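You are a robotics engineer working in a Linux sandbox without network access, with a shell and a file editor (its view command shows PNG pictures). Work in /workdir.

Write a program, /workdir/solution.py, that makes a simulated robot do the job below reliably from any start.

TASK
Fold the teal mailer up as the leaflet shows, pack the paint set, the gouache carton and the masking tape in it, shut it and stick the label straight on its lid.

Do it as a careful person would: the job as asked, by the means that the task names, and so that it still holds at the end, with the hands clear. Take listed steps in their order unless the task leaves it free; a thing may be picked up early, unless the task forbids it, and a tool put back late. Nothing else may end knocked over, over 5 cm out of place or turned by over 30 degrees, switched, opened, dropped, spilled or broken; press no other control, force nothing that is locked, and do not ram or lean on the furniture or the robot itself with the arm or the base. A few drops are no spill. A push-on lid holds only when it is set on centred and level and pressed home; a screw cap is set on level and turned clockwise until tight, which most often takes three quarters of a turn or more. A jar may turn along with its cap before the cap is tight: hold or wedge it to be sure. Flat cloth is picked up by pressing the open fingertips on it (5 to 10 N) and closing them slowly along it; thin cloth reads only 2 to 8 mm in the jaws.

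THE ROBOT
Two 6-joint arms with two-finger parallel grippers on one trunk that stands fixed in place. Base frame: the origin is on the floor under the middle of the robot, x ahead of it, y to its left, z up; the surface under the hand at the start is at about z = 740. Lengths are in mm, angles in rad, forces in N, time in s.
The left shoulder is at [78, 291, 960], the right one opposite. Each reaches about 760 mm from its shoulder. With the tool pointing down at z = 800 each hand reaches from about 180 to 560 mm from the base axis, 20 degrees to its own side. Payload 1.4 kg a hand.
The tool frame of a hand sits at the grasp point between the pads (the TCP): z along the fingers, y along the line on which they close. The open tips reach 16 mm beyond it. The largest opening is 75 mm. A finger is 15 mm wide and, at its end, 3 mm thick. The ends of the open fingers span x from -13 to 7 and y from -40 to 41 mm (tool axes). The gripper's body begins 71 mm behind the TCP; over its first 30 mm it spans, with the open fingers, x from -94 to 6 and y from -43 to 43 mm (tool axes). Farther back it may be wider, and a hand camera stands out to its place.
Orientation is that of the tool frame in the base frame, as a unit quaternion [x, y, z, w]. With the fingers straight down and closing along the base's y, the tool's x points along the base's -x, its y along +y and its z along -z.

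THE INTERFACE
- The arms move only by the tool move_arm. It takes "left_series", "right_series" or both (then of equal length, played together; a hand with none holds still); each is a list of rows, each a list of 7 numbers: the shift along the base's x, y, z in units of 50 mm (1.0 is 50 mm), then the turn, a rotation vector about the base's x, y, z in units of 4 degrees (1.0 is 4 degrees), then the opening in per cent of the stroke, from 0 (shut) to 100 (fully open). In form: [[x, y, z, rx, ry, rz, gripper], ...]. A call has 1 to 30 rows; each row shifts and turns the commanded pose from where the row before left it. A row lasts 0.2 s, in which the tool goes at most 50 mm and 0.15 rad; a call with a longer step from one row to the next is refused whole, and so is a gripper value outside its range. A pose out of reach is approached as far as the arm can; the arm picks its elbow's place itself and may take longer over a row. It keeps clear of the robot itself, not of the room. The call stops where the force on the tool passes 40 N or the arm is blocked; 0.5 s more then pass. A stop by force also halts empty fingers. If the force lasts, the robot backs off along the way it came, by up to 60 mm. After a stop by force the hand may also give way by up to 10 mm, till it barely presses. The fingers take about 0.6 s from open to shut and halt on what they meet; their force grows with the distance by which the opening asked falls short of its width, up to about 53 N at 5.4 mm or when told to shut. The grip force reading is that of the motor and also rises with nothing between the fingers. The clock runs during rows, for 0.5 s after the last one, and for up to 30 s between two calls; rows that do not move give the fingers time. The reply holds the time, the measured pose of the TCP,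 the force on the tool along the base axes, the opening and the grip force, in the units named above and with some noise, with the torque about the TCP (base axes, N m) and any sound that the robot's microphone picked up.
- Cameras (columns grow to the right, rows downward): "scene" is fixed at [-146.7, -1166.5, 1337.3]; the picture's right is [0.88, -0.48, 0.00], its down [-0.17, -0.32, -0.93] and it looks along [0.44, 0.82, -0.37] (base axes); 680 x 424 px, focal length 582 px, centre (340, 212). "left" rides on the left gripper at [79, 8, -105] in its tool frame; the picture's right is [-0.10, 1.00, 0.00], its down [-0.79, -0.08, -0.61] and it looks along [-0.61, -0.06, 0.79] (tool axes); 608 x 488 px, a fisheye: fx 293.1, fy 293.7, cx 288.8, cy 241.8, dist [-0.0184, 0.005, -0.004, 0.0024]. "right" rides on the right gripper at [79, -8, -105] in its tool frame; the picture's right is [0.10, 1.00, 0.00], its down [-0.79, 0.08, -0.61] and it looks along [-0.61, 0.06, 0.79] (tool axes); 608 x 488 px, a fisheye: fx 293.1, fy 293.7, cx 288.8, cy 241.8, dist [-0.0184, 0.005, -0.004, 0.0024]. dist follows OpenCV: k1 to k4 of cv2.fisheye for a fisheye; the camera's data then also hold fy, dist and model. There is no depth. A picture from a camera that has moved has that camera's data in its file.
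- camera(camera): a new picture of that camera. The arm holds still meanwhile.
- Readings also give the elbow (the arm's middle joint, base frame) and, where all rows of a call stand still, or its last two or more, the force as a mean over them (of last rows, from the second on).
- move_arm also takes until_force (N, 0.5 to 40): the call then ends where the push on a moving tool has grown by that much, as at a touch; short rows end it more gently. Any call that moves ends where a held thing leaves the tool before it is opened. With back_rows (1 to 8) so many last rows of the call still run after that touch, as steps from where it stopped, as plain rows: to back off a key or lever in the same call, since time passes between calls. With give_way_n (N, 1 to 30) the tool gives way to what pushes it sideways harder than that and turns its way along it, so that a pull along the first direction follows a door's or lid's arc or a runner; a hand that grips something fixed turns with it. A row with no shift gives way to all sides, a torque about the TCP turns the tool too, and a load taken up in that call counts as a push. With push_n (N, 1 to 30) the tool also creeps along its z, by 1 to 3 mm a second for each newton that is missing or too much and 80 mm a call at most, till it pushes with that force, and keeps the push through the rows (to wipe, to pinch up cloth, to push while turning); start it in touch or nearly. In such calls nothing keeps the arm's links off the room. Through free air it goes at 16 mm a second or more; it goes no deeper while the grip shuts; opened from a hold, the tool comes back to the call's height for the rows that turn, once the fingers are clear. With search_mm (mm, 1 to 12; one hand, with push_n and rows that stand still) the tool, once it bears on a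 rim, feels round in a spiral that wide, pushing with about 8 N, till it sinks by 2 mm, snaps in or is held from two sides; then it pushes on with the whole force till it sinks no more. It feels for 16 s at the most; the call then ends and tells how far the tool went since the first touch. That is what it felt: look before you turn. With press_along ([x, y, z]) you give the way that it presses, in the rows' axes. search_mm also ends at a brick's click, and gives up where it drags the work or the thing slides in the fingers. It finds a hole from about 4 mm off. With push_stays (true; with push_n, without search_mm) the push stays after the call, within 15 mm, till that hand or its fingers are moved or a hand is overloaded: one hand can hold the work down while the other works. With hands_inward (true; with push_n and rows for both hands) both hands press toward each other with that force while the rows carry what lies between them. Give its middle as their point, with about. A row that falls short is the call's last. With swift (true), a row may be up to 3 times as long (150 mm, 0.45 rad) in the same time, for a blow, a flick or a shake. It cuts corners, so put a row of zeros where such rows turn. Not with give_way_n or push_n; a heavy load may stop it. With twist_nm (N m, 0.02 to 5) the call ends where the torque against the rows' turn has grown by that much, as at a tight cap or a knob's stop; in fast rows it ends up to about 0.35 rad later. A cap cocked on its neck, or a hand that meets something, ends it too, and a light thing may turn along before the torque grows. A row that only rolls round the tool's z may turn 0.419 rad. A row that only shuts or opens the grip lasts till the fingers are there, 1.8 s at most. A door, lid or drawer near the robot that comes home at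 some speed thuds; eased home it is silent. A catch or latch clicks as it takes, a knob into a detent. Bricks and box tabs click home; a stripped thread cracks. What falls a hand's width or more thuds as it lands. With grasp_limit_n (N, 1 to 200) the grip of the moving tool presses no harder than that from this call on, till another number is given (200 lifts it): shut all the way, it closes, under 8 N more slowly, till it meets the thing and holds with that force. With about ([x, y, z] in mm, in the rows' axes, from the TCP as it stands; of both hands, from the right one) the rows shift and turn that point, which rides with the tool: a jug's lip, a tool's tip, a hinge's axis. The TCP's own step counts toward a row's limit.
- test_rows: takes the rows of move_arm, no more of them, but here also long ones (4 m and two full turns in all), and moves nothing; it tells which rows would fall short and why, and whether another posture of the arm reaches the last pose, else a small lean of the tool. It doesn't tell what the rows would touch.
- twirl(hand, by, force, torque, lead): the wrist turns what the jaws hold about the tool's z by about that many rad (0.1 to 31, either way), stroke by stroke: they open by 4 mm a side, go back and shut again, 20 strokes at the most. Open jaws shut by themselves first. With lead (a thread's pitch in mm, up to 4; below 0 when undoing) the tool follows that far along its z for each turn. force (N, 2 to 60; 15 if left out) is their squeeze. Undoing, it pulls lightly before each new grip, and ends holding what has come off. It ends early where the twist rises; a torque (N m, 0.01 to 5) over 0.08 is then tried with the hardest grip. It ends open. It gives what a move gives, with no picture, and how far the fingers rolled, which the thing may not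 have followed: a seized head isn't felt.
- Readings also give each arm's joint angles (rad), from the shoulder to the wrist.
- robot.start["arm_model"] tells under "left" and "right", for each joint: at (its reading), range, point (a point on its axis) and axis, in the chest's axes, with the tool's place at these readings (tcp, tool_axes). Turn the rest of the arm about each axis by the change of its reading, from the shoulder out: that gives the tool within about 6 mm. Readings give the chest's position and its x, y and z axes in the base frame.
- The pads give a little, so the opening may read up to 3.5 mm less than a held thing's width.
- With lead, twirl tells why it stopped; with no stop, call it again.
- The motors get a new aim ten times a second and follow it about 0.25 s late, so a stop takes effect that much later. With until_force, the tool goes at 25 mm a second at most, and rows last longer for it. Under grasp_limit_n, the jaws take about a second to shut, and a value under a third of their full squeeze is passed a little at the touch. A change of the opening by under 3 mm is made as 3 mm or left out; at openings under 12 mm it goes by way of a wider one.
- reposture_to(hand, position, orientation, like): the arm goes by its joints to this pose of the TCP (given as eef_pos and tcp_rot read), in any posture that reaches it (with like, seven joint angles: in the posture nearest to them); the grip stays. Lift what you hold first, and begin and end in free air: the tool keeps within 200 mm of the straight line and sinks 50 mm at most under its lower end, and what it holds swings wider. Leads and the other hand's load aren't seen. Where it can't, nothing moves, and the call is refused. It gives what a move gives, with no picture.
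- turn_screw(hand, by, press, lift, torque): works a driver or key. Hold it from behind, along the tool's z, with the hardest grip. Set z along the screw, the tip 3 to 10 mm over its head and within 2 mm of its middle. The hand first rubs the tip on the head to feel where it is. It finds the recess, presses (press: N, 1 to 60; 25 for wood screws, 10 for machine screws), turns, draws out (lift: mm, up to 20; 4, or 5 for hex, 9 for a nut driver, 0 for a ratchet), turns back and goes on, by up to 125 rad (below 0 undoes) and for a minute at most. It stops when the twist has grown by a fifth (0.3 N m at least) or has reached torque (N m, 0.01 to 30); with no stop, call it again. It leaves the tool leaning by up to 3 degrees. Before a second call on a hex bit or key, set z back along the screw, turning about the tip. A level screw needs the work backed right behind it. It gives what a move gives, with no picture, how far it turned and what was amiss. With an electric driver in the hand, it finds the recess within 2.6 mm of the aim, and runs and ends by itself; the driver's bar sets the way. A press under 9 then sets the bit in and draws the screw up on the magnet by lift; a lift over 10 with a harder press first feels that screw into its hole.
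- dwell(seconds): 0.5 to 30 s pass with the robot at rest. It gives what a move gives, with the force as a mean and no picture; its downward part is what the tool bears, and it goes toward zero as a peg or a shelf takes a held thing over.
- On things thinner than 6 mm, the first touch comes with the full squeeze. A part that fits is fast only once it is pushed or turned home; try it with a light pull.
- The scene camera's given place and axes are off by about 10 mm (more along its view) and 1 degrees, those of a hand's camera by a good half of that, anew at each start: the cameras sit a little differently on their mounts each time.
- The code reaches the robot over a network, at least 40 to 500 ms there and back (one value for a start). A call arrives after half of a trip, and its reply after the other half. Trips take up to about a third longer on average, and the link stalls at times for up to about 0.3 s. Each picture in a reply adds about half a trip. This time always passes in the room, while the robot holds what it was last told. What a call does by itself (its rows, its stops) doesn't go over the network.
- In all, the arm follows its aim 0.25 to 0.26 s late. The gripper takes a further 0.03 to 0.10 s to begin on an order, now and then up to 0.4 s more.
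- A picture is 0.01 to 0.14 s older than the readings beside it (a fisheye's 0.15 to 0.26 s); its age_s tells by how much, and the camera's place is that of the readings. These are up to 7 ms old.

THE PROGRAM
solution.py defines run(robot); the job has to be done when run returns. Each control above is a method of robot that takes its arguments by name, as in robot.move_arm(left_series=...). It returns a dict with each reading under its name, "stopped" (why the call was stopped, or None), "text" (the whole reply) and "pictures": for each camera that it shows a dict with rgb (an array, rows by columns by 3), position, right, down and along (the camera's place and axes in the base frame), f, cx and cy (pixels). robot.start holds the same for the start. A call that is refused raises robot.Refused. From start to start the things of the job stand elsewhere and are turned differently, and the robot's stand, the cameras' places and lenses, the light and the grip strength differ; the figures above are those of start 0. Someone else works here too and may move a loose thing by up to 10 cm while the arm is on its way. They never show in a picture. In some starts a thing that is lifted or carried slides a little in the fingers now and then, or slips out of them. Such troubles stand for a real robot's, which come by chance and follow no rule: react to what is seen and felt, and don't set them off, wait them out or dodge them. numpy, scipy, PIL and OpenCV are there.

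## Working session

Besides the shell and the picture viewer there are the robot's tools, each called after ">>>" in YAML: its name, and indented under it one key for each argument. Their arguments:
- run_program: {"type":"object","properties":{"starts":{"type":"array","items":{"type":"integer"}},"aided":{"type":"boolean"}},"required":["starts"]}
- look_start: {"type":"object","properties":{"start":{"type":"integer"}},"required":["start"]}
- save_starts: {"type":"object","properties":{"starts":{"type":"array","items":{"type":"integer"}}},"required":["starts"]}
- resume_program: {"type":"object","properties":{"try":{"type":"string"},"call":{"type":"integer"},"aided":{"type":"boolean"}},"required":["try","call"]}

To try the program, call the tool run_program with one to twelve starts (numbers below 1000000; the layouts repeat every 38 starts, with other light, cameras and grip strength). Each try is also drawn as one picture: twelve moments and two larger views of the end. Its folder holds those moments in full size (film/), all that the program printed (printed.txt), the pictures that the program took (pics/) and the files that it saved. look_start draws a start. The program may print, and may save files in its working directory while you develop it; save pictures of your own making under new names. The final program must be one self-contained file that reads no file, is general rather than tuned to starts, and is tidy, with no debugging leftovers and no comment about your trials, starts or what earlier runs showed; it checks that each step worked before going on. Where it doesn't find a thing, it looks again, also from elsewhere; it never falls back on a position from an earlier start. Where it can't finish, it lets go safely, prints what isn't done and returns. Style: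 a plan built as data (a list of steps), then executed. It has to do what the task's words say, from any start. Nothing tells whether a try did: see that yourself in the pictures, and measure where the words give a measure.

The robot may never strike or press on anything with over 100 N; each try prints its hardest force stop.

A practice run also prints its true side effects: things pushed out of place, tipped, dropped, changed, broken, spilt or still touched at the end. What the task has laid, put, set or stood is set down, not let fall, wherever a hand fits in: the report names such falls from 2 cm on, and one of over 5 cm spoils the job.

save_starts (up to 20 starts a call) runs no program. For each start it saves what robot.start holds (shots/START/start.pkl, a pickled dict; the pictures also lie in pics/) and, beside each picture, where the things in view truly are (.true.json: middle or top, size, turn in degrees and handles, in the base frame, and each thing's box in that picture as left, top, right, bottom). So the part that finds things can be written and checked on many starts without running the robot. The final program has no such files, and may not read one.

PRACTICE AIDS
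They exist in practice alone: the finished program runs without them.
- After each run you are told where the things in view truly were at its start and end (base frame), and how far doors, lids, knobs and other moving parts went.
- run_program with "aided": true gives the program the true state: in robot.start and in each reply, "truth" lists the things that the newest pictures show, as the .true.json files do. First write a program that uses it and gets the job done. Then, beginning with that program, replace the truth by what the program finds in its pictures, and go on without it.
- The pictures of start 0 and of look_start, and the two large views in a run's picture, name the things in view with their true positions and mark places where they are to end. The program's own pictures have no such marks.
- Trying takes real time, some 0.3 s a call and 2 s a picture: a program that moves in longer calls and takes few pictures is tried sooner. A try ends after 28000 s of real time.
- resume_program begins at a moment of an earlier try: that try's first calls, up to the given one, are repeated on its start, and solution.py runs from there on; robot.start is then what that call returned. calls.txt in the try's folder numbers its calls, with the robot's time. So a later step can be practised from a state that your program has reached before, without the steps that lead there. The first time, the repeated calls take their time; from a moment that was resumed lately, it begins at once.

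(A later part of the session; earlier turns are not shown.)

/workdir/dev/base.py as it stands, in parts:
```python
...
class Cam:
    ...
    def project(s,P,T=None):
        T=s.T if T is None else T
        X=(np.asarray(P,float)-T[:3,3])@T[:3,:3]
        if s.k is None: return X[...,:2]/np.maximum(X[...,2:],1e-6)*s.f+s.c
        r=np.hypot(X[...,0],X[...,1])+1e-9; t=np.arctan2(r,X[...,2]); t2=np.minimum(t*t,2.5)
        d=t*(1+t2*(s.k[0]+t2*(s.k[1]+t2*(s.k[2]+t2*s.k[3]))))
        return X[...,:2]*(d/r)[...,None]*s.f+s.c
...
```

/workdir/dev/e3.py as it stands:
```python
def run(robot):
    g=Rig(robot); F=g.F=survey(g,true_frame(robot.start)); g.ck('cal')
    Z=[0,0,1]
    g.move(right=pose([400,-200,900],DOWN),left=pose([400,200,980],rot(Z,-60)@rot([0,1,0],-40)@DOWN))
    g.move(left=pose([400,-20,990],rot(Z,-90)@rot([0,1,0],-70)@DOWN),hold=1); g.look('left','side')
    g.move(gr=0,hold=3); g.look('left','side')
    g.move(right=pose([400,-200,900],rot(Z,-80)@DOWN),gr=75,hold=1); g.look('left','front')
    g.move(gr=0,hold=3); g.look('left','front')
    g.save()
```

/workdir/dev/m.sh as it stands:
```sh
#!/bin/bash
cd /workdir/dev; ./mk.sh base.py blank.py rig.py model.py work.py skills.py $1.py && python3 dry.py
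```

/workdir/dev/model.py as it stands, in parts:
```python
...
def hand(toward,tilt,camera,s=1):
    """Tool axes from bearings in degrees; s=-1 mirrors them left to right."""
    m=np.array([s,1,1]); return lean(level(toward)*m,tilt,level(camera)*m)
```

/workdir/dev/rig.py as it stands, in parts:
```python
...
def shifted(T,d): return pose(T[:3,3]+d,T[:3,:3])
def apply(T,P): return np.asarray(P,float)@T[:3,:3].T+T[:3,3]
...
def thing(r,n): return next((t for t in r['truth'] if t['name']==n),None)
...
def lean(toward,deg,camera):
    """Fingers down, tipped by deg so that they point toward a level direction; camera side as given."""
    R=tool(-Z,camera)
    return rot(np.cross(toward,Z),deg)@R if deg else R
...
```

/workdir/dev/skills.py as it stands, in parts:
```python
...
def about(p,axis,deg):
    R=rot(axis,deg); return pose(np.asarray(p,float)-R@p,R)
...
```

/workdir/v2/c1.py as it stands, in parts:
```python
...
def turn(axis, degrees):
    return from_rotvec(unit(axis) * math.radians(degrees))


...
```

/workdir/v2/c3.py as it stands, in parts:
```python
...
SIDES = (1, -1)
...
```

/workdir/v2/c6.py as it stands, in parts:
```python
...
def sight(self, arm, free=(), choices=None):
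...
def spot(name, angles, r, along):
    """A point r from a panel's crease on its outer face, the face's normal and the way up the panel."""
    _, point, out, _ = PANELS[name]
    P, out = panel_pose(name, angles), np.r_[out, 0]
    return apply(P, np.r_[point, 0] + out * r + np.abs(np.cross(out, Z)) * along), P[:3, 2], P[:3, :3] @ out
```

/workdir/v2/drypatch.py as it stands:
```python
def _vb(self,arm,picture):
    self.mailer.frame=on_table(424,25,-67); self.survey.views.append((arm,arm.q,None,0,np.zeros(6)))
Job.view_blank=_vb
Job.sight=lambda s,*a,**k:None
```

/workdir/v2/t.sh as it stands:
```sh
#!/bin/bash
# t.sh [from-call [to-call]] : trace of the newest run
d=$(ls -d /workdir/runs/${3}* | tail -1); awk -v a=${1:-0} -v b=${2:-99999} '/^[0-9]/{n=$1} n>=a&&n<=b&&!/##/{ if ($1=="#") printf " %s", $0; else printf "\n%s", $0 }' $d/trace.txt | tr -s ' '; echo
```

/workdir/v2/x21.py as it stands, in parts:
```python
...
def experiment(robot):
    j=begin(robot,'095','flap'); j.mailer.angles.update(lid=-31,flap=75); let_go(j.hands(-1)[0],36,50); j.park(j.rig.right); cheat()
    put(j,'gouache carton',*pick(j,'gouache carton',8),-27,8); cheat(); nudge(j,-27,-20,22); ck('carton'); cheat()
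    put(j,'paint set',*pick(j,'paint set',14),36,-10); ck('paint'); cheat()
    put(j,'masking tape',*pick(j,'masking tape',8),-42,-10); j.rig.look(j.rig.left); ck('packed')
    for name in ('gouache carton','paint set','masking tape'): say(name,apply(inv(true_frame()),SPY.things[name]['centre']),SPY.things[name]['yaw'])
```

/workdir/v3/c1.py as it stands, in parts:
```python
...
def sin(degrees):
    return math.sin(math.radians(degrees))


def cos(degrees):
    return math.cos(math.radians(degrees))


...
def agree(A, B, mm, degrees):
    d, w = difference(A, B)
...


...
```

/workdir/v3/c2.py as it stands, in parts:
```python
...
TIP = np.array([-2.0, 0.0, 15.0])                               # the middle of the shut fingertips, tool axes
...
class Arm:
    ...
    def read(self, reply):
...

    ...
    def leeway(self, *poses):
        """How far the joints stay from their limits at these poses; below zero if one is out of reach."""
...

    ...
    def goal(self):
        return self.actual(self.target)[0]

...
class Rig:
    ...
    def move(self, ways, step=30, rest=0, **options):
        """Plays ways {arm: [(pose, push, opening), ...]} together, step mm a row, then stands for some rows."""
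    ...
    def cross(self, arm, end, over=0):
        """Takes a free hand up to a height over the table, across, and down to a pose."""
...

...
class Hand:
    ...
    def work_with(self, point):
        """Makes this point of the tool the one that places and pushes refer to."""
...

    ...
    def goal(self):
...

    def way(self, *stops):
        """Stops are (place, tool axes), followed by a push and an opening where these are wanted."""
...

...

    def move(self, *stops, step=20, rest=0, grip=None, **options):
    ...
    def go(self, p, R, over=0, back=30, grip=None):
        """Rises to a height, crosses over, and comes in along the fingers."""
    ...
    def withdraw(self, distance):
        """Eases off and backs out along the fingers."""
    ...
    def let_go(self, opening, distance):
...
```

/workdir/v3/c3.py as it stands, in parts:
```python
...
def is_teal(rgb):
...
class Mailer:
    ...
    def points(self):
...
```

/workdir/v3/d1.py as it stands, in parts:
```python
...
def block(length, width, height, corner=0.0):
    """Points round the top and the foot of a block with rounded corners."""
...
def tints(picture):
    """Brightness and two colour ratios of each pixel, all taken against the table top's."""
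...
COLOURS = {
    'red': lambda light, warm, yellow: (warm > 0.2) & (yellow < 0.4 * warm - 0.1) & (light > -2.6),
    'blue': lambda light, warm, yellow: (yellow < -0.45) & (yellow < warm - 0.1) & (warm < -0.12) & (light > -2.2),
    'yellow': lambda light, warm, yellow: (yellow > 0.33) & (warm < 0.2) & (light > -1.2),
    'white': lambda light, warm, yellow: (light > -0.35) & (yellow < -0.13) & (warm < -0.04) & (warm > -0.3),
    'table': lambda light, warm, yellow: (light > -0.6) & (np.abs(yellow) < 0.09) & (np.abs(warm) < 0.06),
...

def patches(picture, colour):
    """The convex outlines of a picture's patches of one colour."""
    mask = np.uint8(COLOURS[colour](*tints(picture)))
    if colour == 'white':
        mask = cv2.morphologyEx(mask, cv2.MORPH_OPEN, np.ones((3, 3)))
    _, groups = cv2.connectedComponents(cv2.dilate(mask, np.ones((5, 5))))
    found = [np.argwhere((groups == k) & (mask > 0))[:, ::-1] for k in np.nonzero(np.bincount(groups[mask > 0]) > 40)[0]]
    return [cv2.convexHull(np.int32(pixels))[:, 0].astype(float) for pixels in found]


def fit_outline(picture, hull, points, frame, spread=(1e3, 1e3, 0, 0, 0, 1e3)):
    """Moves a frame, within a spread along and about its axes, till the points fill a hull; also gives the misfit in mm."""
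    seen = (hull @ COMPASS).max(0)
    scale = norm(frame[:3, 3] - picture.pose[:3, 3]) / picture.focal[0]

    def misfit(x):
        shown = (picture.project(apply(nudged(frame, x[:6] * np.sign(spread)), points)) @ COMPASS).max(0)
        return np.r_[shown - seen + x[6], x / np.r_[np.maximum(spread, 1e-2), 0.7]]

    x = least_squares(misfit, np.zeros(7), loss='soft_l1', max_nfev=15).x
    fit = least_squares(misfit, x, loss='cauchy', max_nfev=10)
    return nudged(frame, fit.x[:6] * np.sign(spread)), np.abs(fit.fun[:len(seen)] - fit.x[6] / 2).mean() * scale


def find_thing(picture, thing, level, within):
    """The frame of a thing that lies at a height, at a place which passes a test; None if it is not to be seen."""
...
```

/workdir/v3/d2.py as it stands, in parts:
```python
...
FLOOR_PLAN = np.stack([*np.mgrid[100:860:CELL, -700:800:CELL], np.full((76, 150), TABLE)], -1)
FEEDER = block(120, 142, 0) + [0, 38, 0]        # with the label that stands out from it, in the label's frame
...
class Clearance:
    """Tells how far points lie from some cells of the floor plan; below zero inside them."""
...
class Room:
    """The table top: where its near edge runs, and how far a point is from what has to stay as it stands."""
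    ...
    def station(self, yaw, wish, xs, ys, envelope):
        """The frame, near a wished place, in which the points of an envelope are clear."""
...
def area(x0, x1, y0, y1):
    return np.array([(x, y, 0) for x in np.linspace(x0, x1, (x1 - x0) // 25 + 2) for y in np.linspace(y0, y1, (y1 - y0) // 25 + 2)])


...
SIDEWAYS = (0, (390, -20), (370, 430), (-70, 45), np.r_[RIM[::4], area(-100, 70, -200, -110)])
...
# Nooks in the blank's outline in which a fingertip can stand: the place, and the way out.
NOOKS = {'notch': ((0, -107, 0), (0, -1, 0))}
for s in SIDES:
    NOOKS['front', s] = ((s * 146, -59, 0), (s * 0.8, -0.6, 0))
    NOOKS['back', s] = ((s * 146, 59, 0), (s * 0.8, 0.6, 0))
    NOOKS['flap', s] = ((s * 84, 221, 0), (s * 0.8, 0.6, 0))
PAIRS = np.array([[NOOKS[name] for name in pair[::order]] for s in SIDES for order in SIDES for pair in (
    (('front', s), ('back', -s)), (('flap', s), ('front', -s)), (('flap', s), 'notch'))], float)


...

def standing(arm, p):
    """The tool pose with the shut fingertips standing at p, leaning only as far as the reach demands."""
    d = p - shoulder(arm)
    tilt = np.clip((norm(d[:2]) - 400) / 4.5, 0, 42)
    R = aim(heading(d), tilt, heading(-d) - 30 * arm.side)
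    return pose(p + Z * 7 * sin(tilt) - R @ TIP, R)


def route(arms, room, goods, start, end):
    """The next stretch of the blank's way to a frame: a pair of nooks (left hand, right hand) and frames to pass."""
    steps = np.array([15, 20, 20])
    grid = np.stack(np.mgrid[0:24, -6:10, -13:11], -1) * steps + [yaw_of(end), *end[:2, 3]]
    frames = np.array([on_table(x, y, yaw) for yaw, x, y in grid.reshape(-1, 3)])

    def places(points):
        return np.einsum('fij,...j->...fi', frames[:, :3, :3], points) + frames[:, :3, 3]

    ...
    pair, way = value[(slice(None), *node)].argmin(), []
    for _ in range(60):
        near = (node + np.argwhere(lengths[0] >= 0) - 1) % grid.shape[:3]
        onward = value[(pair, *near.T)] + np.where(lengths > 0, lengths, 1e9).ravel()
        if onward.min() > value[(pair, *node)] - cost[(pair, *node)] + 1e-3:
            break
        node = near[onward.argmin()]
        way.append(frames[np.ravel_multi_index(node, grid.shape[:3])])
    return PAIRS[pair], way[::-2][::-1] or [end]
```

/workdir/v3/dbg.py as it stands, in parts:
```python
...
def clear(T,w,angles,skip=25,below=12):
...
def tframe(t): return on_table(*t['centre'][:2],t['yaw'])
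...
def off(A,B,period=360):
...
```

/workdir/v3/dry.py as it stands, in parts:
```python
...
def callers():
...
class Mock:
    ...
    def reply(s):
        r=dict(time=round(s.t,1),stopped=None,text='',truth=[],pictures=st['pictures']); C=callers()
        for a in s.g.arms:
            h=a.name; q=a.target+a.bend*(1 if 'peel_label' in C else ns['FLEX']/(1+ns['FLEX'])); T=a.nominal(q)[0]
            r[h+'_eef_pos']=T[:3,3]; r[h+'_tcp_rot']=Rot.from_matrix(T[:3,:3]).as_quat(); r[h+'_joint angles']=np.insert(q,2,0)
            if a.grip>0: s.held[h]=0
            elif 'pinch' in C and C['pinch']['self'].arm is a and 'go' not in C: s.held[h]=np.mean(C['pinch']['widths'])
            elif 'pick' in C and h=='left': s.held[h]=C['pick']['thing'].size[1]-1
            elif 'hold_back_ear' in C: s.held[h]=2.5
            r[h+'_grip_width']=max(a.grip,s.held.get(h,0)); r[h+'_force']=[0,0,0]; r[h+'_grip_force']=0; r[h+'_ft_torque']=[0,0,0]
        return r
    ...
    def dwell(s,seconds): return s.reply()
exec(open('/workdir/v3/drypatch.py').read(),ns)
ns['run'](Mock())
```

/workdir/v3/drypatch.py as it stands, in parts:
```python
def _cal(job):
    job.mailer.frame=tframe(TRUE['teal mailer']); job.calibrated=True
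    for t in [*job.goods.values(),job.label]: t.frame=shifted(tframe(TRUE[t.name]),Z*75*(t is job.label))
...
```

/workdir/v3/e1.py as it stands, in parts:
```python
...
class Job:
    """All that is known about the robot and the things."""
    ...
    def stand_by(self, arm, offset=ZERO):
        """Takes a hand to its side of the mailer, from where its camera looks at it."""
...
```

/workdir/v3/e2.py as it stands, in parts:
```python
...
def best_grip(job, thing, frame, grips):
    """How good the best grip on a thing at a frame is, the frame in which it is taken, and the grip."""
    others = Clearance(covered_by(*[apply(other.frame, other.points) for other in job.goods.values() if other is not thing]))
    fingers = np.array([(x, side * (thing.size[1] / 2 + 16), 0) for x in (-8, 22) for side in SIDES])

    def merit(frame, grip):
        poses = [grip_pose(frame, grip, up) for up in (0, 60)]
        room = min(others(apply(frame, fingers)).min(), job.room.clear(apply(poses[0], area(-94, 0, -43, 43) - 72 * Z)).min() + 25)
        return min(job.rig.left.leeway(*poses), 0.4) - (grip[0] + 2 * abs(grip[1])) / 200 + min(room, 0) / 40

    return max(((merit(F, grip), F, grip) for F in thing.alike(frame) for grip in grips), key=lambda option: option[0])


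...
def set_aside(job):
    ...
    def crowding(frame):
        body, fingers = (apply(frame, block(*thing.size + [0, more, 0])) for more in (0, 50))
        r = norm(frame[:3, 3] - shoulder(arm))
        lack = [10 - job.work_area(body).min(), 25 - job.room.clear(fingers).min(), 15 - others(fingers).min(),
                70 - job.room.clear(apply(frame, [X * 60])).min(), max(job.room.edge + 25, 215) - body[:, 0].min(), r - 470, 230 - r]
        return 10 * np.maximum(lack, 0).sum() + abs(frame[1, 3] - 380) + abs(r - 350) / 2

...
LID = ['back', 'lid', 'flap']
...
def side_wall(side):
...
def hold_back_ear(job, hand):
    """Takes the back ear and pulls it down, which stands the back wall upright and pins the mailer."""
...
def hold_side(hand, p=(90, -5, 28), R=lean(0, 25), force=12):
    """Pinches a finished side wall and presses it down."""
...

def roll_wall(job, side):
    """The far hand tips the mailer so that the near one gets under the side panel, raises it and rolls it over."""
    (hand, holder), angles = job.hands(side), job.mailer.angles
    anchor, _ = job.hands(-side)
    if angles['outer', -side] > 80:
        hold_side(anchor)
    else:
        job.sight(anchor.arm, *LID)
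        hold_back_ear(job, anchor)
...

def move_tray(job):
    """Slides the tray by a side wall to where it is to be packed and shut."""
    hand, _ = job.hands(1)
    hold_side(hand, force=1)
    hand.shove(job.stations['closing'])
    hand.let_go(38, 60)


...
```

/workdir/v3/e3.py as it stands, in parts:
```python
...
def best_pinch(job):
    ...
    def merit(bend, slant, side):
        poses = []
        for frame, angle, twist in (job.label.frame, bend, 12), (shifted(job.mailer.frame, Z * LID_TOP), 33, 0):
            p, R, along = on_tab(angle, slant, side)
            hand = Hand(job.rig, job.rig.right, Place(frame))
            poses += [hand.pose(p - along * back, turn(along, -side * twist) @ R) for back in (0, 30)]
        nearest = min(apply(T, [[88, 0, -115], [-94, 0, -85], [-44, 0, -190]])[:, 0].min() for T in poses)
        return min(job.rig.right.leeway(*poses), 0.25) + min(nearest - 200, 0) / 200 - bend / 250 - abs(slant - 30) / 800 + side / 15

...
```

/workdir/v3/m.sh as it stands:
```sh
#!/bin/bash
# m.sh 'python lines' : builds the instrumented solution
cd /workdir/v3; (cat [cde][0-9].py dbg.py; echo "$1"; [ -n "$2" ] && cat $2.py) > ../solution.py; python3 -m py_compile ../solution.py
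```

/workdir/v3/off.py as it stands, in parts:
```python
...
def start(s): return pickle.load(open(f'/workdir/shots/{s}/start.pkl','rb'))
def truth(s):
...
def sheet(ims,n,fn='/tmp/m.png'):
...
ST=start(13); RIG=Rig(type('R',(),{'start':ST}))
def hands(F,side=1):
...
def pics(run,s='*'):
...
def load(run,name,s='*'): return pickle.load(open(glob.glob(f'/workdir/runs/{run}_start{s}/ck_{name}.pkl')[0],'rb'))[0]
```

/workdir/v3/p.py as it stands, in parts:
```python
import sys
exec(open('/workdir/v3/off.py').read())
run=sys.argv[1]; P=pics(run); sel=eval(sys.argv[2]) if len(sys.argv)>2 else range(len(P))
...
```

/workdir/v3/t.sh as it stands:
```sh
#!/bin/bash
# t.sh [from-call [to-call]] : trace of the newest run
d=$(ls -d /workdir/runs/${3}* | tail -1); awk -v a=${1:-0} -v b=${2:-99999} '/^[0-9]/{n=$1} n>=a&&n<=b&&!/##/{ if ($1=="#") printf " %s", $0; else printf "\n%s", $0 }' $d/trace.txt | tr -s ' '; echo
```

```bash
cd /workdir/v3 && ls ../runs/128_start11/pics | wc -l; ls ../runs/128_start11/pics | head -12; ls ../runs/128_start11/film;  ./t.sh 130 290 128_start11 | cut -c1-210
```

```text
116
000_left.json
000_left.png
000_right.json
000_right.png
000_scene.json
000_scene.png
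003_left.json
003_left.png
006_left.json
006_left.png
008_left.json
008_left.png
00_0s.png
01_29s.png
02_55s.png
03_99s.png
04_130s.png
05_167s.png
06_213s.png
07_268s.png
08_334s.png
09_468s.png
10_584s.png
11_694s.png

130 R -26,-187,201 e-0,-2,-0 w0 | # SEE 2,-1,-1 # STEP4 raise the front wall @=(397,-16,742,-2,0) # SEE 2,-1,-1 # ACT 4 raise_front
133 L -25,40,31 e1,-1,-2 w0 | 
134 L -25,17,14 e1,-1,0 w0 | 
135 L -24,14,9 e2,-4,6 f-0,-5,-25 w0 | @=(397,-16,741,-2,0)
136 R -25,-124,39 e1,2,-0 w44 | 
137 R -26,-121,9 e-0,0,-1 w44 | 
138 R -27,-111,3 e-1,-0,3 f0,14,-3 w46 | 
139 R -27,-111,4 e-1,0,-1 f0,14,1 w46 | fr=5
140 R -26,-111,8 e-0,-0,-3 f0,14,0 w46 | fr=9
141 R -26,-109,13 e-0,-0,-3 f0,15,-0 w46 | fr=14
142 R -26,-108,18 e-0,-1,-3 f0,15,-1 w46 | fr=19
143 R -27,-105,24 e-1,0,-1 f0,15,-1 w46 | fr=27
144 R -29,-156,23 e-2,-0,-2 w44 | fr=8
145 R -26,-122,13 e0,-1,1 w20 | 
146 R -25,-104,5 e1,3,3 f0,5,-2 w20 | fr=12
147 R -24,-106,15 e2,-2,3 f0,1,3 w20 | fr=19
148 R -24,-104,20 e2,-6,-4 f0,2,1 w20 | fr=23
149 R -24,-102,25 e2,-14,-7 f0,3,1 w20 | fr=29
150 R -25,-82,35 e1,-7,-3 f0,5,0 w20 | fr=55
151 R -25,-68,40 e1,-6,-4 f0,6,-2 w20 | fr=74
152 R -25,-49,41 e1,-2,-2 f0,6,-3 w20 | fr=102
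153 R -26,-38,34 e0,-3,-4 f0,5,-5 w20 | fr=122
154 R -26,-32,30 e0,-5,-1 f0,4,-5 w20 | FEl=-1 FEr=-1 fr=135
155 R -25,-30,29 e1,-9,2 f0,4,-6 w20 | FEl=-8 FEr=-8 fr=139
156 R -25,-29,27 e1,-12,6 f0,6,-9 w19 | FEl=-20 FEr=-20 fr=144
157 R -23,-27,26 e3,-13,10 f0,8,-11 w19 | FEl=-35 FEr=-35 fr=149
158 R -24,-24,21 e2,-10,5 f0,11,-14 w20 | FEl=-72 FEr=-72 fr=160
159 R -23,-24,20 e3,-10,4 f0,12,-15 w20 | FEl=-77 FEr=-77 fr=161
160 R -24,-102,80 e2,-2,0 w20 | FEl=-38 FEr=-38 fr=88
161 L -27,64,38 e-1,0,-3 w0 | 
162 L -142,342,206 e0,-0,1 w0 | 
163 R -18,-197,199 e-1,-1,1 w0 | # SEE 1,1,-1 # STEP5 raise the back wall FEl=-38 FEr=-38 fr=88 @=(397,-16,741,-2,0) # SEE 2,2,-1 # ACT 5 raise_back
166 R 2,-27,44 e2,0,1 w0 | 
167 R 0,-22,15 e0,-1,1 w0 | 
168 R 2,-20,10 e2,1,7 f0,2,-20 w0 | 
169 L 2,283,36 e2,-2,-3 w45 | 
170 L 2,276,9 e2,-1,-1 w45 | 
171 L -0,267,2 e-0,-1,2 f-0,-5,-3 w46 | 
172 L -1,267,21 e-1,1,-1 f-0,-5,0 w46 | ba=3 li=3
173 L -0,263,45 e-0,1,-0 f-0,-5,-0 w46 | ba=6 li=7 fl=2
174 L -0,257,65 e-0,3,-2 f-0,-5,-1 w46 | ba=9 li=11 fl=3
175 L -1,247,88 e-1,3,0 f-0,-5,-1 w46 | ba=12 li=15 fl=6
176 L -0,235,107 e-0,3,1 f-0,-5,-1 w46 | li=23
177 L 0,286,92 e0,2,-0 w45 | ba=0 li=4 fl=0
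178 L 0,298,33 e0,0,-1 w40 | 
179 L -1,281,8 e-1,1,-2 w40 | 
180 L -0,259,3 e-0,9,-2 w40 | li=5
181 L 0,64,187 e0,-0,-0 f-0,-1,0 w40 | ba=72 li=21 fl=3
182 L 0,243,167 e0,-0,-0 w40 | ba=32 fl=1
183 L -1,290,70 e-2,0,0 w0 | 
184 L 2,93,28 e2,2,-5 w0 !li,Wr | ba=39 li=8
185 L 2,80,39 e2,-1,-2 f-0,-3,2 w0 | ba=58
186 L 1,72,44 e1,2,-3 f-0,-2,1 w0 | ba=70
187 L 2,59,48 e2,1,-0 f-0,-3,1 w0 | ba=87
188 L 1,47,47 e1,2,0 f-0,-4,-0 w0 | ba=102 li=6
189 L 1,45,44 e1,7,-0 f-0,-4,-1 w0 | ba=106 li=0
190 L 2,37,40 e2,6,-1 f-0,-6,-3 w0 | ba=117 li=-14
191 L 2,32,38 e2,7,1 f-0,-7,-5 w0 | ba=124 li=-24
192 L 2,25,34 e2,4,1 f-0,-8,-7 w0 | BEl=-2 ba=135 li=-37 BEr=-2
193 L 2,24,34 e2,3,1 f-0,-9,-8 w0 | BEl=-4 ba=137 li=-39 BEr=-4
194 L 3,24,33 e3,2,-0 f-0,-10,-9 w0 | BEl=-6 ba=138 li=-40 BEr=-6 GAP34/8
195 L 3,24,33 e3,3,-0 f-0,-10,-9 w0 | BEl=-7 BEr=-7 GAP34/8
196 L 3,24,33 e3,3,-0 f-0,-10,-9 w0 | GAP34/8
197 L -1,260,69 e-1,0,-1 w0 | BEl=-1 ba=77 li=-21 BEr=-1
198 R 0,-44,109 e0,-2,-2 w0 | fl=-2
199 L -142,340,206 e-1,0,1 w0 | 
200 R -16,-186,201 e2,-1,-0 w0 | # SEE 0,2,-0 fl=4/-2 # STEP6 turn the mailer to face the robot FEl=-38 BEl=-1 FEr=-38 fr=88 ba=77 li=-21 BEr=-1 fl=-2 @=(397,-16,741,-2,0)
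202 L -33,184,201 e-0,-0,-1 w0 | # SEE 0,2,-0 fl=5/-2 # ACT 6 turn_to_face
204 R -111,-321,206 e2,-1,1 w0 | 
205 L -55,-59,72 e-1,-3,-1 w36 | 
206 L -36,-56,31 e-1,0,-1 w36 | 
207 L -36,-57,31 e-1,-0,-1 w2 !fr | fr=90 ba=76 @=(397,-15,742,-2,0)
208 L -35,-56,31 e0,0,-1 f0,0,-1 w2 !fr | ba=67 @=(400,75,741,-90,0)
209 L -33,-54,32 e2,2,0 w2 !fr | fr=89 @=(402,75,742,-89,0)
210 L -34,-54,32 e1,2,0 w36 | @=(402,75,741,-89,0)
211 L -145,-59,99 e-0,-2,-3 w36 | 
212 L -185,-25,199 e-0,0,-2 w0 | fl=-1
213 R 186,-23,203 e1,2,2 w0 | # SEE -1,-1,-1 fl=2/-1 # STEP7 fold the right ears in FEl=-38 BEl=-1 FEr=-38 fr=89 ba=67 li=-21 BEr=-1 fl=-1 @=(402,75,741,-89,0) # SEE -1,2,-1 fl=2/-1 # ACT 7 fold_ears 1
216 L -53,-57,71 e1,-0,-2 w36 | 
217 L -35,-57,31 e-0,-1,-1 w36 | 
218 L -35,-58,31 e-0,-1,-1 w2 !fr | fr=90 @=(402,75,742,-89,0)
219 L -34,-56,32 e1,0,0 f0,0,-15 w2 !fr | # SEE -1,1,-1
221 R 97,-107,29 e1,1,-0 w0 | 
222 R 60,-42,30 e4,2,1 f-0,-3,-0 w0 | FEr=172
223 R 81,-26,75 e1,0,1 w0 | FEr=92
224 R 160,94,19 e2,2,3 w0 | 
225 R 58,68,40 e3,12,9 f-0,3,-1 w0 | ba=50 BEr=159
226 R 58,68,40 e3,12,9 f-0,3,-1 w0 | 
227 R 81,39,82 e1,-0,-2 w0 | ba=58 BEr=90
228 R 186,-25,201 e1,2,-0 w0 | 
229 L -34,-54,32 e1,1,0 w2 !fr | @=(404,74,742,-89,1)
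230 L -33,-52,33 e2,3,1 w36 | ba=59 @=(405,74,741,-89,0)
231 L -146,-55,101 e-1,0,-1 w36 | 
232 L -187,-26,199 e-1,-2,-3 w0 | # SEE 1,2,-1 fl=2/-1 # STEP8 fold the left ears in FEl=-38 BEl=-1 FEr=92 fr=90 ba=59 li=-21 BEr=90 fl=-1 @=(405,74,741,-89,0) # SEE -1,1,-0 # ACT 8 fold_ears -1
235 R 58,-56,74 e4,1,1 w36 | 
236 R 37,-54,34 e2,2,2 w36 | 
237 R 36,-54,34 e1,3,2 w2 !fr | @=(408,74,742,-89,0)
238 R 34,-53,38 e-1,4,6 f0,0,-15 w2 | @=(408,73,742,-89,0) # SEE -2,1,0
240 L -96,-106,28 e0,1,-1 w0 !FEl | 
241 L -59,-43,29 e-4,1,-0 f0,-3,-0 w0 !FEl | FEl=172 @=(408,74,742,-89,0)
242 L -80,-27,73 e-0,-1,-1 w0 | FEl=92
243 L -158,94,8 e0,-0,-3 w0 | 
244 L -58,67,35 e-2,7,3 f0,3,-2 w0 | BEl=168 ba=53 @=(408,73,741,-89,0)
245 L -58,67,35 e-2,7,3 f0,3,-2 w0 | 
246 L -80,44,85 e0,-0,-1 w0 | BEl=96 ba=58 @=(408,73,742,-89,0)
247 L -185,-23,200 e1,-1,-1 w0 | BEl=95
248 R 35,-58,34 e0,1,2 w2 !fr | @=(408,74,742,-89,0)
249 R 36,-57,34 e1,2,2 w37 | @=(408,74,741,-89,0)
250 R 148,-57,102 e3,3,-0 w37 | 
251 R 186,-27,204 e1,3,3 w0 | # SEE -0,1,-0 fl=2/-1 # STEP9 raise and roll the right wall FEl=92 BEl=95 FEr=92 fr=90 ba=58 li=-21 BEr=90 fl=-1 @=(408,74,741,-89,0) # SEE 1,2,-0 fl=3/-1 # ACT 9 roll_wall 1 # SEE
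255 L -93,25,80 e1,0,1 w46 | 
256 L -96,36,29 e-2,-1,-2 w46 | 
257 L -90,39,31 e-0,1,1 w12 !BEl | BEl=94
258 L -88,30,24 e2,5,9 f0,0,-7 w3 !BEl | BEl=89 ba=81 @=(410,73,742,-88,0)
259 L -88,30,24 e2,5,9 f0,0,-7 w2 !BEl | 
260 L -87,26,18 e3,1,2 f0,0,-14 w2 !BEl | FEl=91 ba=92 @=(410,73,741,-88,0) # SEE 0,1,-0 li=-17/-21
262 L -91,24,17 e1,0,1 f0,0,-6 w3 !BEl | Ol=4 @=(410,74,748,-88,4)
263 R 237,-13,32 e3,1,2 w0 | 
264 R 223,-4,18 e1,1,2 w0 | 
265 R 202,-2,10 e6,3,0 w0 | 
266 L -88,24,18 e3,1,2 f0,0,-14 w2 !BEl R 201,-2,11 e5,3,0 f-0,0,1 w0 | Ol=1 Or=6 Tr=4 Ir=3 @=(410,74,742,-88,0)
267 R 85,-4,94 e4,1,-0 f-2,0,-1 w0 | Or=90 Tr=12 Ir=9
268 R 80,-4,76 e-8,1,9 f-2,0,-1 w45 | Tr=38 Ir=13 @=(410,74,741,-88,0)
269 R 74,-3,62 e-6,2,8 f-3,0,-2 w54 | Tr=63 Ir=12
270 R 73,-2,54 e-1,3,6 f-3,0,-3 w48 | Tr=67 Ir=28
271 R 72,-1,47 e-2,4,8 f-3,0,-4 w42 | Tr=66 Ir=49
272 R 75,1,37 e0,0,0 w37 !Or,Tr | BEl=90 Or=89 Tr=67 Ir=69 @=(414,74,743,-88,1) HALT5
273 L -89,27,18 e2,3,2 f0,0,-14 w2 !BEl R 73,-1,32 e-2,4,1 f-3,0,-4 w37 !Or,Tr | BEl=89 Tr=69 Ir=72 @=(412,75,741,-88,0)
274 R 76,-3,22 e-3,2,0 f-3,0,-4 w31 !Or,Tr,FEr | Or=90 Tr=70 Ir=84
275 R 76,-5,13 e-7,-0,-0 f-2,0,-3 w30 !Tr,Or,FEr | Tr=69 Ir=88
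276 R 87,-6,10 e-3,-1,-3 f0,0,-2 w9 !FEr,Tr,Or | BEl=90 FEr=90 Tr=68 Ir=112 @=(411,75,741,-88,0)
277 R 83,-6,11 e-5,-1,-2 w36 | Or=89 Tr=63 Ir=97
278 R 85,-42,71 e-3,-5,-3 w36 | Or=84 Tr=50 Ir=72
279 R 89,-8,69 e-1,-3,-3 w0 | Or=83 Ir=70
280 R 86,-7,69 e-4,-2,7 f0,0,-8 w0 | Tr=54 Ir=66
281 R 89,-18,75 e-1,-3,-3 w0 | 
282 R 182,-37,198 e-2,-6,-4 w0 | 
284 L -90,26,16 e1,2,1 w2 !BEl | @=(411,74,742,-89,0)
285 L -89,25,17 e2,1,1 w34 | ba=78 Ir=59 @=(411,74,741,-89,0)
286 L -92,-14,75 e-1,0,1 w34 | 
287 L -184,-19,201 e1,1,-1 w0 | Or=52 Tr=39 # SEE 2,0,-0 Tr=91/39 Ir=-4/59 t1.3 # ACT 9 roll_wall 1 # SEE -2,1,0 fl=2/-1 Tr=91/39 Ir=-4/59
```

```bash
cd /workdir/v3 && cat > /tmp/a.py <<'E'
exec(open('/workdir/v3/off.py').read())
P=pics('128',13); j=load('128','1.0',13); t=j.goods['gouache carton']; ims=[]
for d in P:
    if d['call'] in (51,53,55,59):
        p=d['p']; F=d['gauge']@tframe(d['things'][t.name]); u,v=p.project(F[:3,3]+Z*22).astype(int)
        T=tints(p); m=COLOURS['blue'](*T); print(d['call'],u,v,T[:,v,u].round(2).tolist(),p.rgb[v,u])
        for h in patches(p,'blue'):
            if norm(h.mean(0)-[u,v])<60: print('  ',len(h),fit_outline(p,h,t.points,F)[1])
        a=p.rgb[max(v-70,0):v+70,max(u-70,0):u+70]; b=np.uint8(m[max(v-70,0):v+70,max(u-70,0):u+70]*255)[...,None].repeat(3,2)
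        ims+=[cv2.resize(x,None,fx=2,fy=2) for x in (a,b)]
sheet(ims,4)
E
python3 /tmp/a.py
```

```text
51 441 104 [-0.5899999737739563, -0.33000001311302185, -0.699999988079071] [ 90 116 193]
   18 3.2731739133135234
53 278 113 [-0.25999999046325684, -0.23000000417232513, -0.5] [154 175 230]
   13 2.705372382323358
55 131 133 [-0.2800000011920929, -0.2199999988079071, -0.5099999904632568] [139 156 210]
   20 3.67780532775544
59 368 13 [0.14000000059604645, -0.11999999731779099, -0.23000000417232513] [250 254 255]
```

View /tmp/m.png

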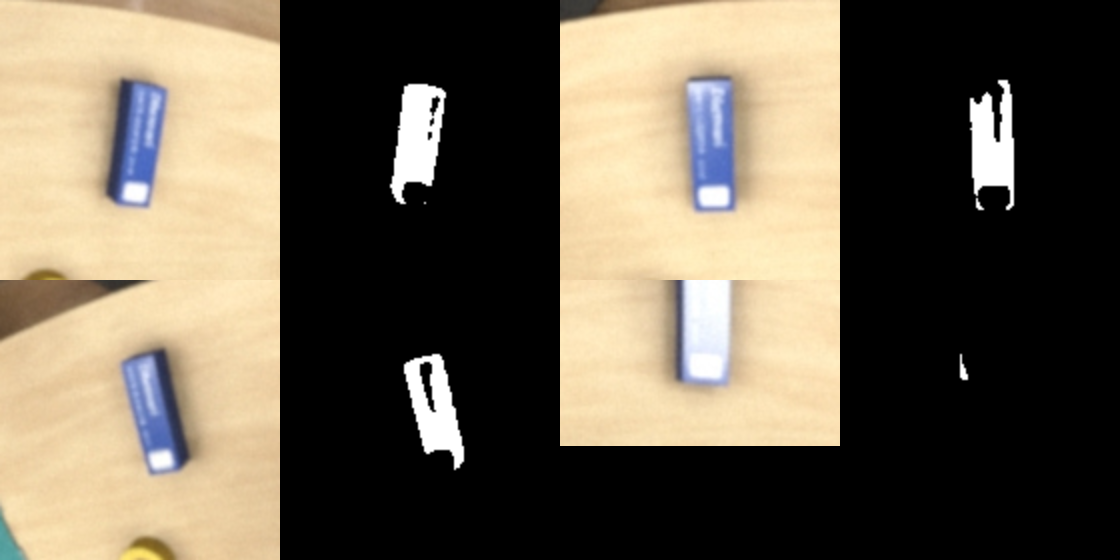

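```bash
cd /workdir/v3 && python3 - <<'E'
s=open('d1.py').read()
i=s.index("def patches("); j=s.index("def fit_outline")
s=s[:i]+'''def patches(picture, colour):
    """The convex outlines of a picture's patches of one colour, also with the blur and the glare that adjoin them."""
    light, warm, yellow = layers = tints(picture)
    mask = np.uint8(COLOURS[colour](*layers))
    if colour == 'white':
        mask = cv2.morphologyEx(mask, cv2.MORPH_OPEN, np.ones((3, 3)))
    tinted = ((np.abs(yellow) > 0.17) | (np.abs(warm) > 0.14)) & (light > -2.2) & ~is_teal(picture.rgb)
    _, groups = cv2.connectedComponents(cv2.dilate(mask, np.ones((5, 5))))
    found = [(groups == k) & (mask > 0) for k in np.nonzero(np.bincount(groups[mask > 0]) > 30)[0]]
    if colour != 'white':
        found += [ndimage.binary_dilation(patch, iterations=n, mask=tinted) for patch in found for n in (8, 70)]
    return [cv2.convexHull(cv2.findNonZero(np.uint8(patch)))[:, 0].astype(float) for patch in found]


'''+s[j:]
open('d1.py','w').write(s)
E
cat > /tmp/tv.py <<'E'
exec(open('/workdir/v3/off.py').read())
J=Job(type('R',(),{'start':ST}))
for run,s in eval(sys.argv[1]):
    P=pics(run,s); o={n:[] for n in J.goods}; t0=time.time()
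    for d in P:
        if d['arm']!='left' or not 42<d['call']<100: continue
        g=d.get('gauge'); g=d['frame']@inv(tframe(d['F'])) if g is None else g
        for n,t in J.goods.items():
            F=g@tframe(d['things'][n]); uv=d['p'].project(apply(F,t.points)); vis=(uv>3).all() and (uv<[605,400]).all()
            f=find_thing(d['p'],t,0,lambda x,y:120<x<760 and -300<y<680)
            if f is not None: o[n].append(off(f,F,1 if t.round else 180).replace('-0','0')+'*'*(not vis))
            elif vis: o[n].append('MISS')
    print(run,s,round(time.time()-t0),' | '.join(' '.join(v) for v in o.values()))
E
python3 /tmp/tv.py "[('128',13),('128',11)]+[('126',s) for s in (33,10,4,0,25,27,35,16)]"
```

```text
128 13 3 5,3,0 5,6,0 -2,7,1 0,5,1 5,3,0 4,5,0 -2,6,0 0,5,0* | MISS 6,-5,-3 MISS 5,5,-1 2,-2,0 2,-4,-1 MISS 4,-3,2 MISS 5,5,-1 2,-3,-1 2,-4,0 | -3,4,0 -7,3,0 -7,-7,0 -5,-2,0 -4,1,0 -3,3,0 -3,4,0 -5,2,0 -6,-7,0 -5,-3,0 -4,2,0 -3,3,0
128 11 3 -4,-1,0 -3,-3,-1 2,-2,0 -1,0,0 0,-2,0 MISS MISS | 3,-2,-2 MISS -3,5,1 0,0,-1 0,2,-1 -1,-1,1 0,-1,-1 1,2,0 18,-1,1 7,12,1 | -4,1,0 -2,-3,0 2,-2,0 -2,-1,0 -1,-2,0 -2,1,0 -2,0,0 -1,-2,0 -2,-2,0 -3,-1,0*
126 33 1 1,1,0* -1,2,1 | 2,2,0 | 0,0,0
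126 10 1 MISS 1,0,0* -2,-1,0 | -1,-1,0 | -2,1,0 -1,0,0 -1,1,0
126 4 1 1,-1,1 -2,-2,0 MISS | 1,0,0 | 2,-1,0
126 0 1 2,-5,0 0,-5,-1 0,-5,0 | 2,-4,0* 1,-3,-1 2,-4,0 | 5,-2,0 4,-3,0 5,-3,0
126 25 1 -2,-2,0* 0,-2,1 -2,-2,0 | -2,2,0 | 2,2,0 0,3,0 MISS
126 27 1 4,-1,1 5,-3,0 MISS | -3,1,0 -3,0,0 | -2,5,0 -2,4,0
126 35 1 -7,-10,-1 -6,-8,-1 -7,-8,-1 | -5,8,-1 -4,7,0 -3,7,0 | -6,5,0 -5,4,0 -4,4,0
126 16 1 1,5,1 0,2,0 3,4,0 | 3,1,0 1,1,0 4,-1,0 | -1,0,0 1,0,0* -2,0,0
```

```bash
cd /workdir/v3 && python3 - <<'E'
s=open('d2.py').read()
s=s.replace('''    return np.array([(x, y, 0) for x in np.linspace(x0, x1, (x1 - x0) // 25 + 2) for y in np.linspace(y0, y1, (y1 - y0) // 25 + 2)])
''','''    """Points that fill a rectangle."""
    xs, ys = (np.linspace(a, b, int(b - a) // 25 + 2) for a, b in ((x0, x1), (y0, y1)))
    return np.array([(x, y, 0) for x in xs for y in ys])
''')
s=s.replace('''NOOKS = {'notch': ((0, -107, 0), (0, -1, 0))}
for s in SIDES:
    NOOKS['front', s] = ((s * 146, -59, 0), (s * 0.8, -0.6, 0))
    NOOKS['back', s] = ((s * 146, 59, 0), (s * 0.8, 0.6, 0))
    NOOKS['flap', s] = ((s * 84, 221, 0), (s * 0.8, 0.6, 0))
PAIRS = np.array([[NOOKS[name] for name in pair[::order]] for s in SIDES for order in SIDES for pair in (
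    (('front', s), ('back', -s)), (('flap', s), ('front', -s)), (('flap', s), 'notch'))], float)
''','''NOOKS = {'front': ((147, -62, 0), (0.8, -0.6, 0)), 'back': ((147, 62, 0), (0.8, 0.6, 0)),
         'wing': ((106, 116, 0), (1, 0.3, 0)), 'flap': ((84, 220, 0), (0.7, 0.7, 0))}
PAIRS = np.array([(np.array([NOOKS['front'], NOOKS[name]]) * [[[side, 1, 1]], [[-side, 1, 1]]])[::order]
                  for name in ('back', 'wing', 'flap') for side in SIDES for order in SIDES])
''')
open('d2.py','w').write(s)
s=open('e2.py').read()
s=s.replace('''        body, fingers = (apply(frame, block(*thing.size + [0, more, 0])) for more in (0, 50))
''','''        body, fingers = (apply(frame, points) for points in shapes)
''').replace('''if other is not thing]))

    def crowding''','''if other is not thing]))
    x, y, _ = thing.size / 2
    shapes = [area(-x, x, -y - more, y + more) for more in (0, 25)]

    def crowding''')
open('e2.py','w').write(s)
E
cat > /tmp/rt.py <<'E'
exec(open('/workdir/v3/off.py').read())
import inspect
src=open('/workdir/v3/d2.py').read(); src=src[src.index('def route'):].replace("    return PAIRS[pair], way","    global INFO; L=lack[pair]; INFO=(pair,[round(L[np.abs(frames-F).sum((1,2)).argmin()]) for F in way])\n    return PAIRS[pair], way"); exec(src)
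dp=open('/workdir/v3/drypatch.py').read(); exec(dp[dp.index('_room='):])
for S in eval(sys.argv[1]):
    TRUE=truth(S); JOB=job=Job(type('R',(),{'start':start(S)})); job.mailer.frame=tframe(TRUE['teal mailer'])
    for t in [*job.goods.values(),job.label]: t.frame=shifted(tframe(TRUE[t.name]),Z*75*(t is job.label))
    room=Room([],[job.mailer.points()]+[apply(t.frame,block(*t.size+30)) for t in job.goods.values()],apply(job.label.frame,FEEDER))
    end=room.station(*SIDEWAYS); F=job.mailer.frame; goods=Clearance(FLOOR_PLAN[...,1]>345); o=[]
    for k in range(6):
        if agree(F,end,18,4): break
        pair,fr=route(job.rig.arms,room,goods,F,end); F=fr[-1]; o.append(f"{'bwf'[INFO[0]//4]}{INFO[0]%4}:{max(INFO[1]+[0])}>{off(F,np.eye(4))}")
    print(S,off(job.mailer.frame,np.eye(4)),*o,flush=True)
E
(python3 /tmp/rt.py "range(19)" >/tmp/r1 & python3 /tmp/rt.py "range(19,38)" > /tmp/r2; wait); cat /tmp/r1 /tmp/r2
```

```text
0 474,-78,-129 b2:0>410,-40,-90 b1:0>390,-20,-45 f1:33>390,-20,0
1 467,-61,150 f0:17>450,-20,120 b0:0>410,-40,75 w3:33>410,-40,0 f1:8>390,-20,0
2 349,40,-108 b2:4>355,40,-90 b1:0>355,20,-45 f1:10>375,0,0
3 418,-197,-114 w2:30>350,-60,-90 w1:22>390,-20,0
4 316,39,-114 b2:7>350,-15,-90 w1:16>330,5,-30 f1:20>370,5,0
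5 331,-57,-113 b2:7>350,-40,-90 w1:22>390,-20,0
6 464,-103,-171 f0:38>470,-40,105 w3:33>410,-40,0 f1:8>390,-20,0
7 384,-132,-3 f1:8>390,-20,0
8 345,-65,175 f2:0>350,-60,-120 b2:7>350,-40,-90 w1:22>390,-20,0
9 319,6,-124 b2:7>350,0,-90 w1:22>390,-20,0
10 508,29,75 w3:43>400,40,0
11 424,24,-67 f1:8>390,-20,0
12 341,-79,-76 w1:22>390,-20,0
13 388,-89,-87 w1:22>390,-20,0
14 400,-90,50 f3:33>410,-80,0 f1:8>390,-20,0
15 427,-109,-76 b1:52>390,-40,-30 f1:8>390,-20,0
16 471,-18,-116 b2:0>430,-20,-75 b1:0>390,-20,-45 f1:33>390,-20,0
17 473,-176,29 f3:33>410,-80,0 f1:8>390,-20,0
18 337,-25,-112 b2:7>350,-20,-90 w1:22>390,-20,0
19 342,-107,-74 w1:22>390,-20,0
20 388,-121,-125 b2:12>350,-60,-90 w1:22>390,-20,0
21 347,-179,-91 b2:7>350,-60,-90 w1:22>390,-20,0
22 516,-16,158 f0:71>470,-40,105 w3:33>410,-40,0 f1:8>390,-20,0
23 432,58,-115 b2:23>350,20,-90 w1:22>390,-20,0
24 461,18,97 w3:33>410,-40,0 f1:8>390,-20,0
25 396,-217,-11 f1:8>390,-20,0
26 486,-39,-107 b2:112>350,0,-90 w1:22>390,-20,0
27 461,-183,-88 b2:4>390,-140,-75 w1:22>390,-20,0
28 382,-119,-98 b2:12>350,-60,-90 w1:22>390,-20,0
29 514,-84,142 w0:22>450,-80,90 w3:33>410,-40,0 f1:9>390,-20,0
30 421,-30,161 w0:0>410,-40,90 w3:33>410,-40,0 f1:8>390,-20,0
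31 410,-162,-2 f1:8>390,-20,0
32 377,-89,-112 b2:7>350,-60,-90 w1:22>390,-20,0
33 394,-16,136 b0:2>395,25,75 w3:60>395,25,0
34 480,-43,-129 b2:48>350,0,-90 w1:22>390,-20,0
35 506,-158,86 w3:0>470,-140,45 f3:28>450,-120,0 f1:33>390,-20,0
36 398,-36,155 b0:0>410,-40,75 w3:33>410,-40,0 f1:8>390,-20,0
37 513,-138,114 b0:4>450,-100,90 w3:33>410,-40,0 f1:8>390,-20,0
```

```bash
cd /workdir/v3 && python3 - <<'E'
s=open('e2.py').read()
i=s.index("def roll_wall("); j=s.index("def move_tray")
s=s[:i]+'''def scoop_up(hand, holder):
    """The far hand tips the mailer, so that the near one gets under the flat side panel and raises it."""
    def scoop(outer, top, inner, tilt, force):
        edge, n, _ = spot(('inner', 1), dict(zip(side_wall(1), (outer, top, inner))), 53, -5)
        slope = max(outer + top + inner, 99 - tilt)
        along = np.array([cos(slope), 0, sin(slope)])
        return edge - 20 * along - 3 * np.cross(along, Y), lean(tilt, 25), n * force

    (p, R), tipped, low = holder.goal(), about(-93 * X, turn(Y, -5)), lean(42, 25)
    holder.move((apply(tipped, p), tipped[:3, :3] @ R, -6 * Z), step=8, rest=2)
    hand.go(np.array([222, -5, 16]), low, 110, back=20, grip=0)
    hand.move(([222, -5, 11], low), ([196, -5, 10], low), step=5, rest=1)
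    hand.rig.move({**holder.way((p, R, -14 * Z)), **hand.way(scoop(10, 6, 4, 42, 0.7))}, step=6, rest=2)
    hand.move(*[scoop(*stop) for stop in (
        (22, 11, 6, 44, 1.2), (38, 15, 8, 46, 1.5), (55, 18, 8, 46, 1.5), (72, 20, 8, 44, 2), (88, 22, 9, 42, 2))], step=7, rest=2)


def fork(x, z, opening, tilt, inward, down):
    """A stop with the jaws astride a side wall and the inner fingertip at x and z."""
    middle = np.array([x, -5, z]) + opening / 2 * np.array([cos(tilt), 0, -sin(tilt)])
    return middle, lean(tilt, 28), -inward * X - down * Z, opening


def roll_wall(job, side):
    """One finger backs the outer wall while the other rolls the inner wall over; then they draw it down till it clicks."""
    (hand, holder), angles = job.hands(side), job.mailer.angles
    anchor, _ = job.hands(-side)
    if angles['outer', -side] > 80:
        hold_side(anchor)
    else:
        job.sight(anchor.arm, *LID)
        hold_back_ear(job, anchor)
    job.sight(hand.arm, 'lid', 'flap')
    hand.work_with(TIP)
    if angles['outer', side] < 25:
        scoop_up(hand, holder)
        hand.move(fork(76, 76, 38, 32, 2, 3), step=5, rest=1)
    else:
        hand.go(*fork(66, 68, 75, 32, 0, 0)[:2], 130, back=50, grip=75)
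        hand.move(fork(46, 80, 75, 32, 2, 0), fork(31, 82, 75, 32, 3, 0), fork(58, 76, 46, 32, 3, 1), step=5, rest=1)
    clicks, R = job.rig.clicks, lean(0, 28)
    for stop in (68, 62, 36, 28, 2.5, 5), (64, 50, 35, 22, 3, 6), (62, 40, 34, 14, 3, 5), (62, 30, 33, 6, 3, 4), (68, 22, 28, 0, 2, 3):
        hand.move(fork(*stop), step=5, rest=1)
    for _ in range(3):
        hand.move(([90, -5, 24], R), grip=0, rest=7, grasp_limit_n=6)
        hand.move(([90, -5, 14], R, -12 * Z), rest=3)
        hand.move(([90, -5, 14], R), rest=3)
        if job.rig.clicks > clicks:
            break
        hand.move(([90, -5, 14], R), ([90, -5, 24], R), grip=16, step=3, rest=1)
    hand.move(([88, -5, 14], R), grip=30, rest=2)
    hand.withdraw(70)
    hand.move(([90, -5, 72], R), grip=0, rest=3, grasp_limit_n=200)
    hand.move(([90, -5, 62], R, -2 * Z), ([90, -5, 62], R, -8 * Z), rest=2)
    hand.move(([90, -5, 62], R), ([90, -15, 78], R))
    job.stand_by(hand.arm)
    holder.let_go(34, 70)
    job.stand_by(holder.arm)
    angles.update(zip(side_wall(side), (90, 84, 96) if job.rig.clicks > clicks else (50, 45, 50)), back=90, front=90)
    angles['front ear', side] = angles['back ear', side] = 90


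'''+s[j:]
open('e2.py','w').write(s)
E
./m.sh 'GIVE_UP=2' && (python3 dry.py 11 > /tmp/o33 & python3 dry.py 33 > /tmp/o10; wait); cat /tmp/o33 /tmp/o10; grep 'GAP\|JOI\|BODY\|TROU' /tmp/dry/{11,33}/trace.txt | cut -c1-170; grep '^9\.' ../runs/128_start11/cks.txt | cut -c1-10
```

```text
0@0 1@0 2@13x2 3@37 4@49 5@80 6@115 7@128 8@147 9@166x2 FAILED raise and roll the right wall
END 249 t500  
0@0 1@0 2@13x3 3@49x2 4@70 5@101 6@136 7@149 8@168 9@187x2 FAILED raise and roll the right wall
END 270 t550  
/tmp/dry/33/trace.txt:17 L 337,-82,7 e0,0,0 w74 |  lBODY
/tmp/dry/33/trace.txt:18 L 337,-82,7 e0,0,0 w49 |  lBODY
/tmp/dry/33/trace.txt:175 L -94,-107,29 e0,0,0 w0 |  lHIT FEl:4@10 lBODY
/tmp/dry/33/trace.txt:176 L -55,-44,29 e0,0,0 f0,-3,-0 w0 !fr |  lBODY
9.0 251 -0
9.1 288 -0
9.2 321 -0
```

```bash
cd /workdir/v3 && python3 - <<'E'
s=open('d2.py').read()
s=s.replace('''def standing(arm, p):''','''def off_trunk(T):
    """How far a hand's camera, body and wrist stay from the slab that juts out from the robot's trunk."""
    points = apply(T, [[88, 0, -100], [88, 0, -130], [-94, 43, -65], [-94, -43, -65], [-44, 0, -200]])
    return np.maximum(points[:, 0] - 185, points[:, 2] - 875).min()


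def standing(arm, p):''')
open('d2.py','w').write(s)
s=open('e2.py').read()
s=s.replace('''        room = min(others(apply(frame, fingers)).min(), job.room.clear(apply(poses[0], area(-94, 0, -43, 43) - 72 * Z)).min() + 25)
''','''        body = apply(poses[0], area(-94, 0, -43, 43) - 72 * Z)
        room = min(others(apply(frame, fingers)).min(), job.room.clear(body).min() + 25, off_trunk(poses[0]))
''')
open('e2.py','w').write(s)
s=open('e3.py').read()
s=s.replace('''        nearest = min(apply(T, [[88, 0, -115], [-94, 0, -85], [-44, 0, -190]])[:, 0].min() for T in poses)
        return min(job.rig.right.leeway(*poses), 0.25) + min(nearest - 200, 0) / 200 - bend''','''        room = min(*map(off_trunk, poses), 15)
        return min(job.rig.right.leeway(*poses), 0.25) + room / 200 - bend''')
open('e3.py','w').write(s)
s=open('dry.py').read()
s=s.replace("; C=callers()\n","; C=callers(); r['text']='click'*('roll_wall' in C)\n")
open('dry.py','w').write(s)
E
./m.sh 'GIVE_UP=2' && (python3 dry.py 11 > /tmp/o33 & python3 dry.py 33 > /tmp/o10; wait); cat /tmp/o33 /tmp/o10; grep 'GAP\|JOI\|BODY\|TROU' /tmp/dry/{11,33}/trace.txt | cut -c1-170
```

```text
0@0 1@0 2@13x2 3@37 4@49 5@80 6@115 7@128 8@147 9@166 10@201 11@233 12@245 13@269 14@293 15@315 16@336 17@352 18@368 19@395 END 439 t870  
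0@0 1@0 2@13x3 3@49x2 4@70 5@101 6@136 7@149 8@168 9@187 10@222 11@254 12@266 13@290 14@314 15@336 16@357 17@373 18@389 19@416 END 460 t925  
/tmp/dry/33/trace.txt:175 L -94,-107,29 e0,0,0 w0 |  lHIT FEl:4@10 lBODY
/tmp/dry/33/trace.txt:176 L -55,-44,29 e0,0,0 f0,-3,-0 w0 !fr |  lBODY
```

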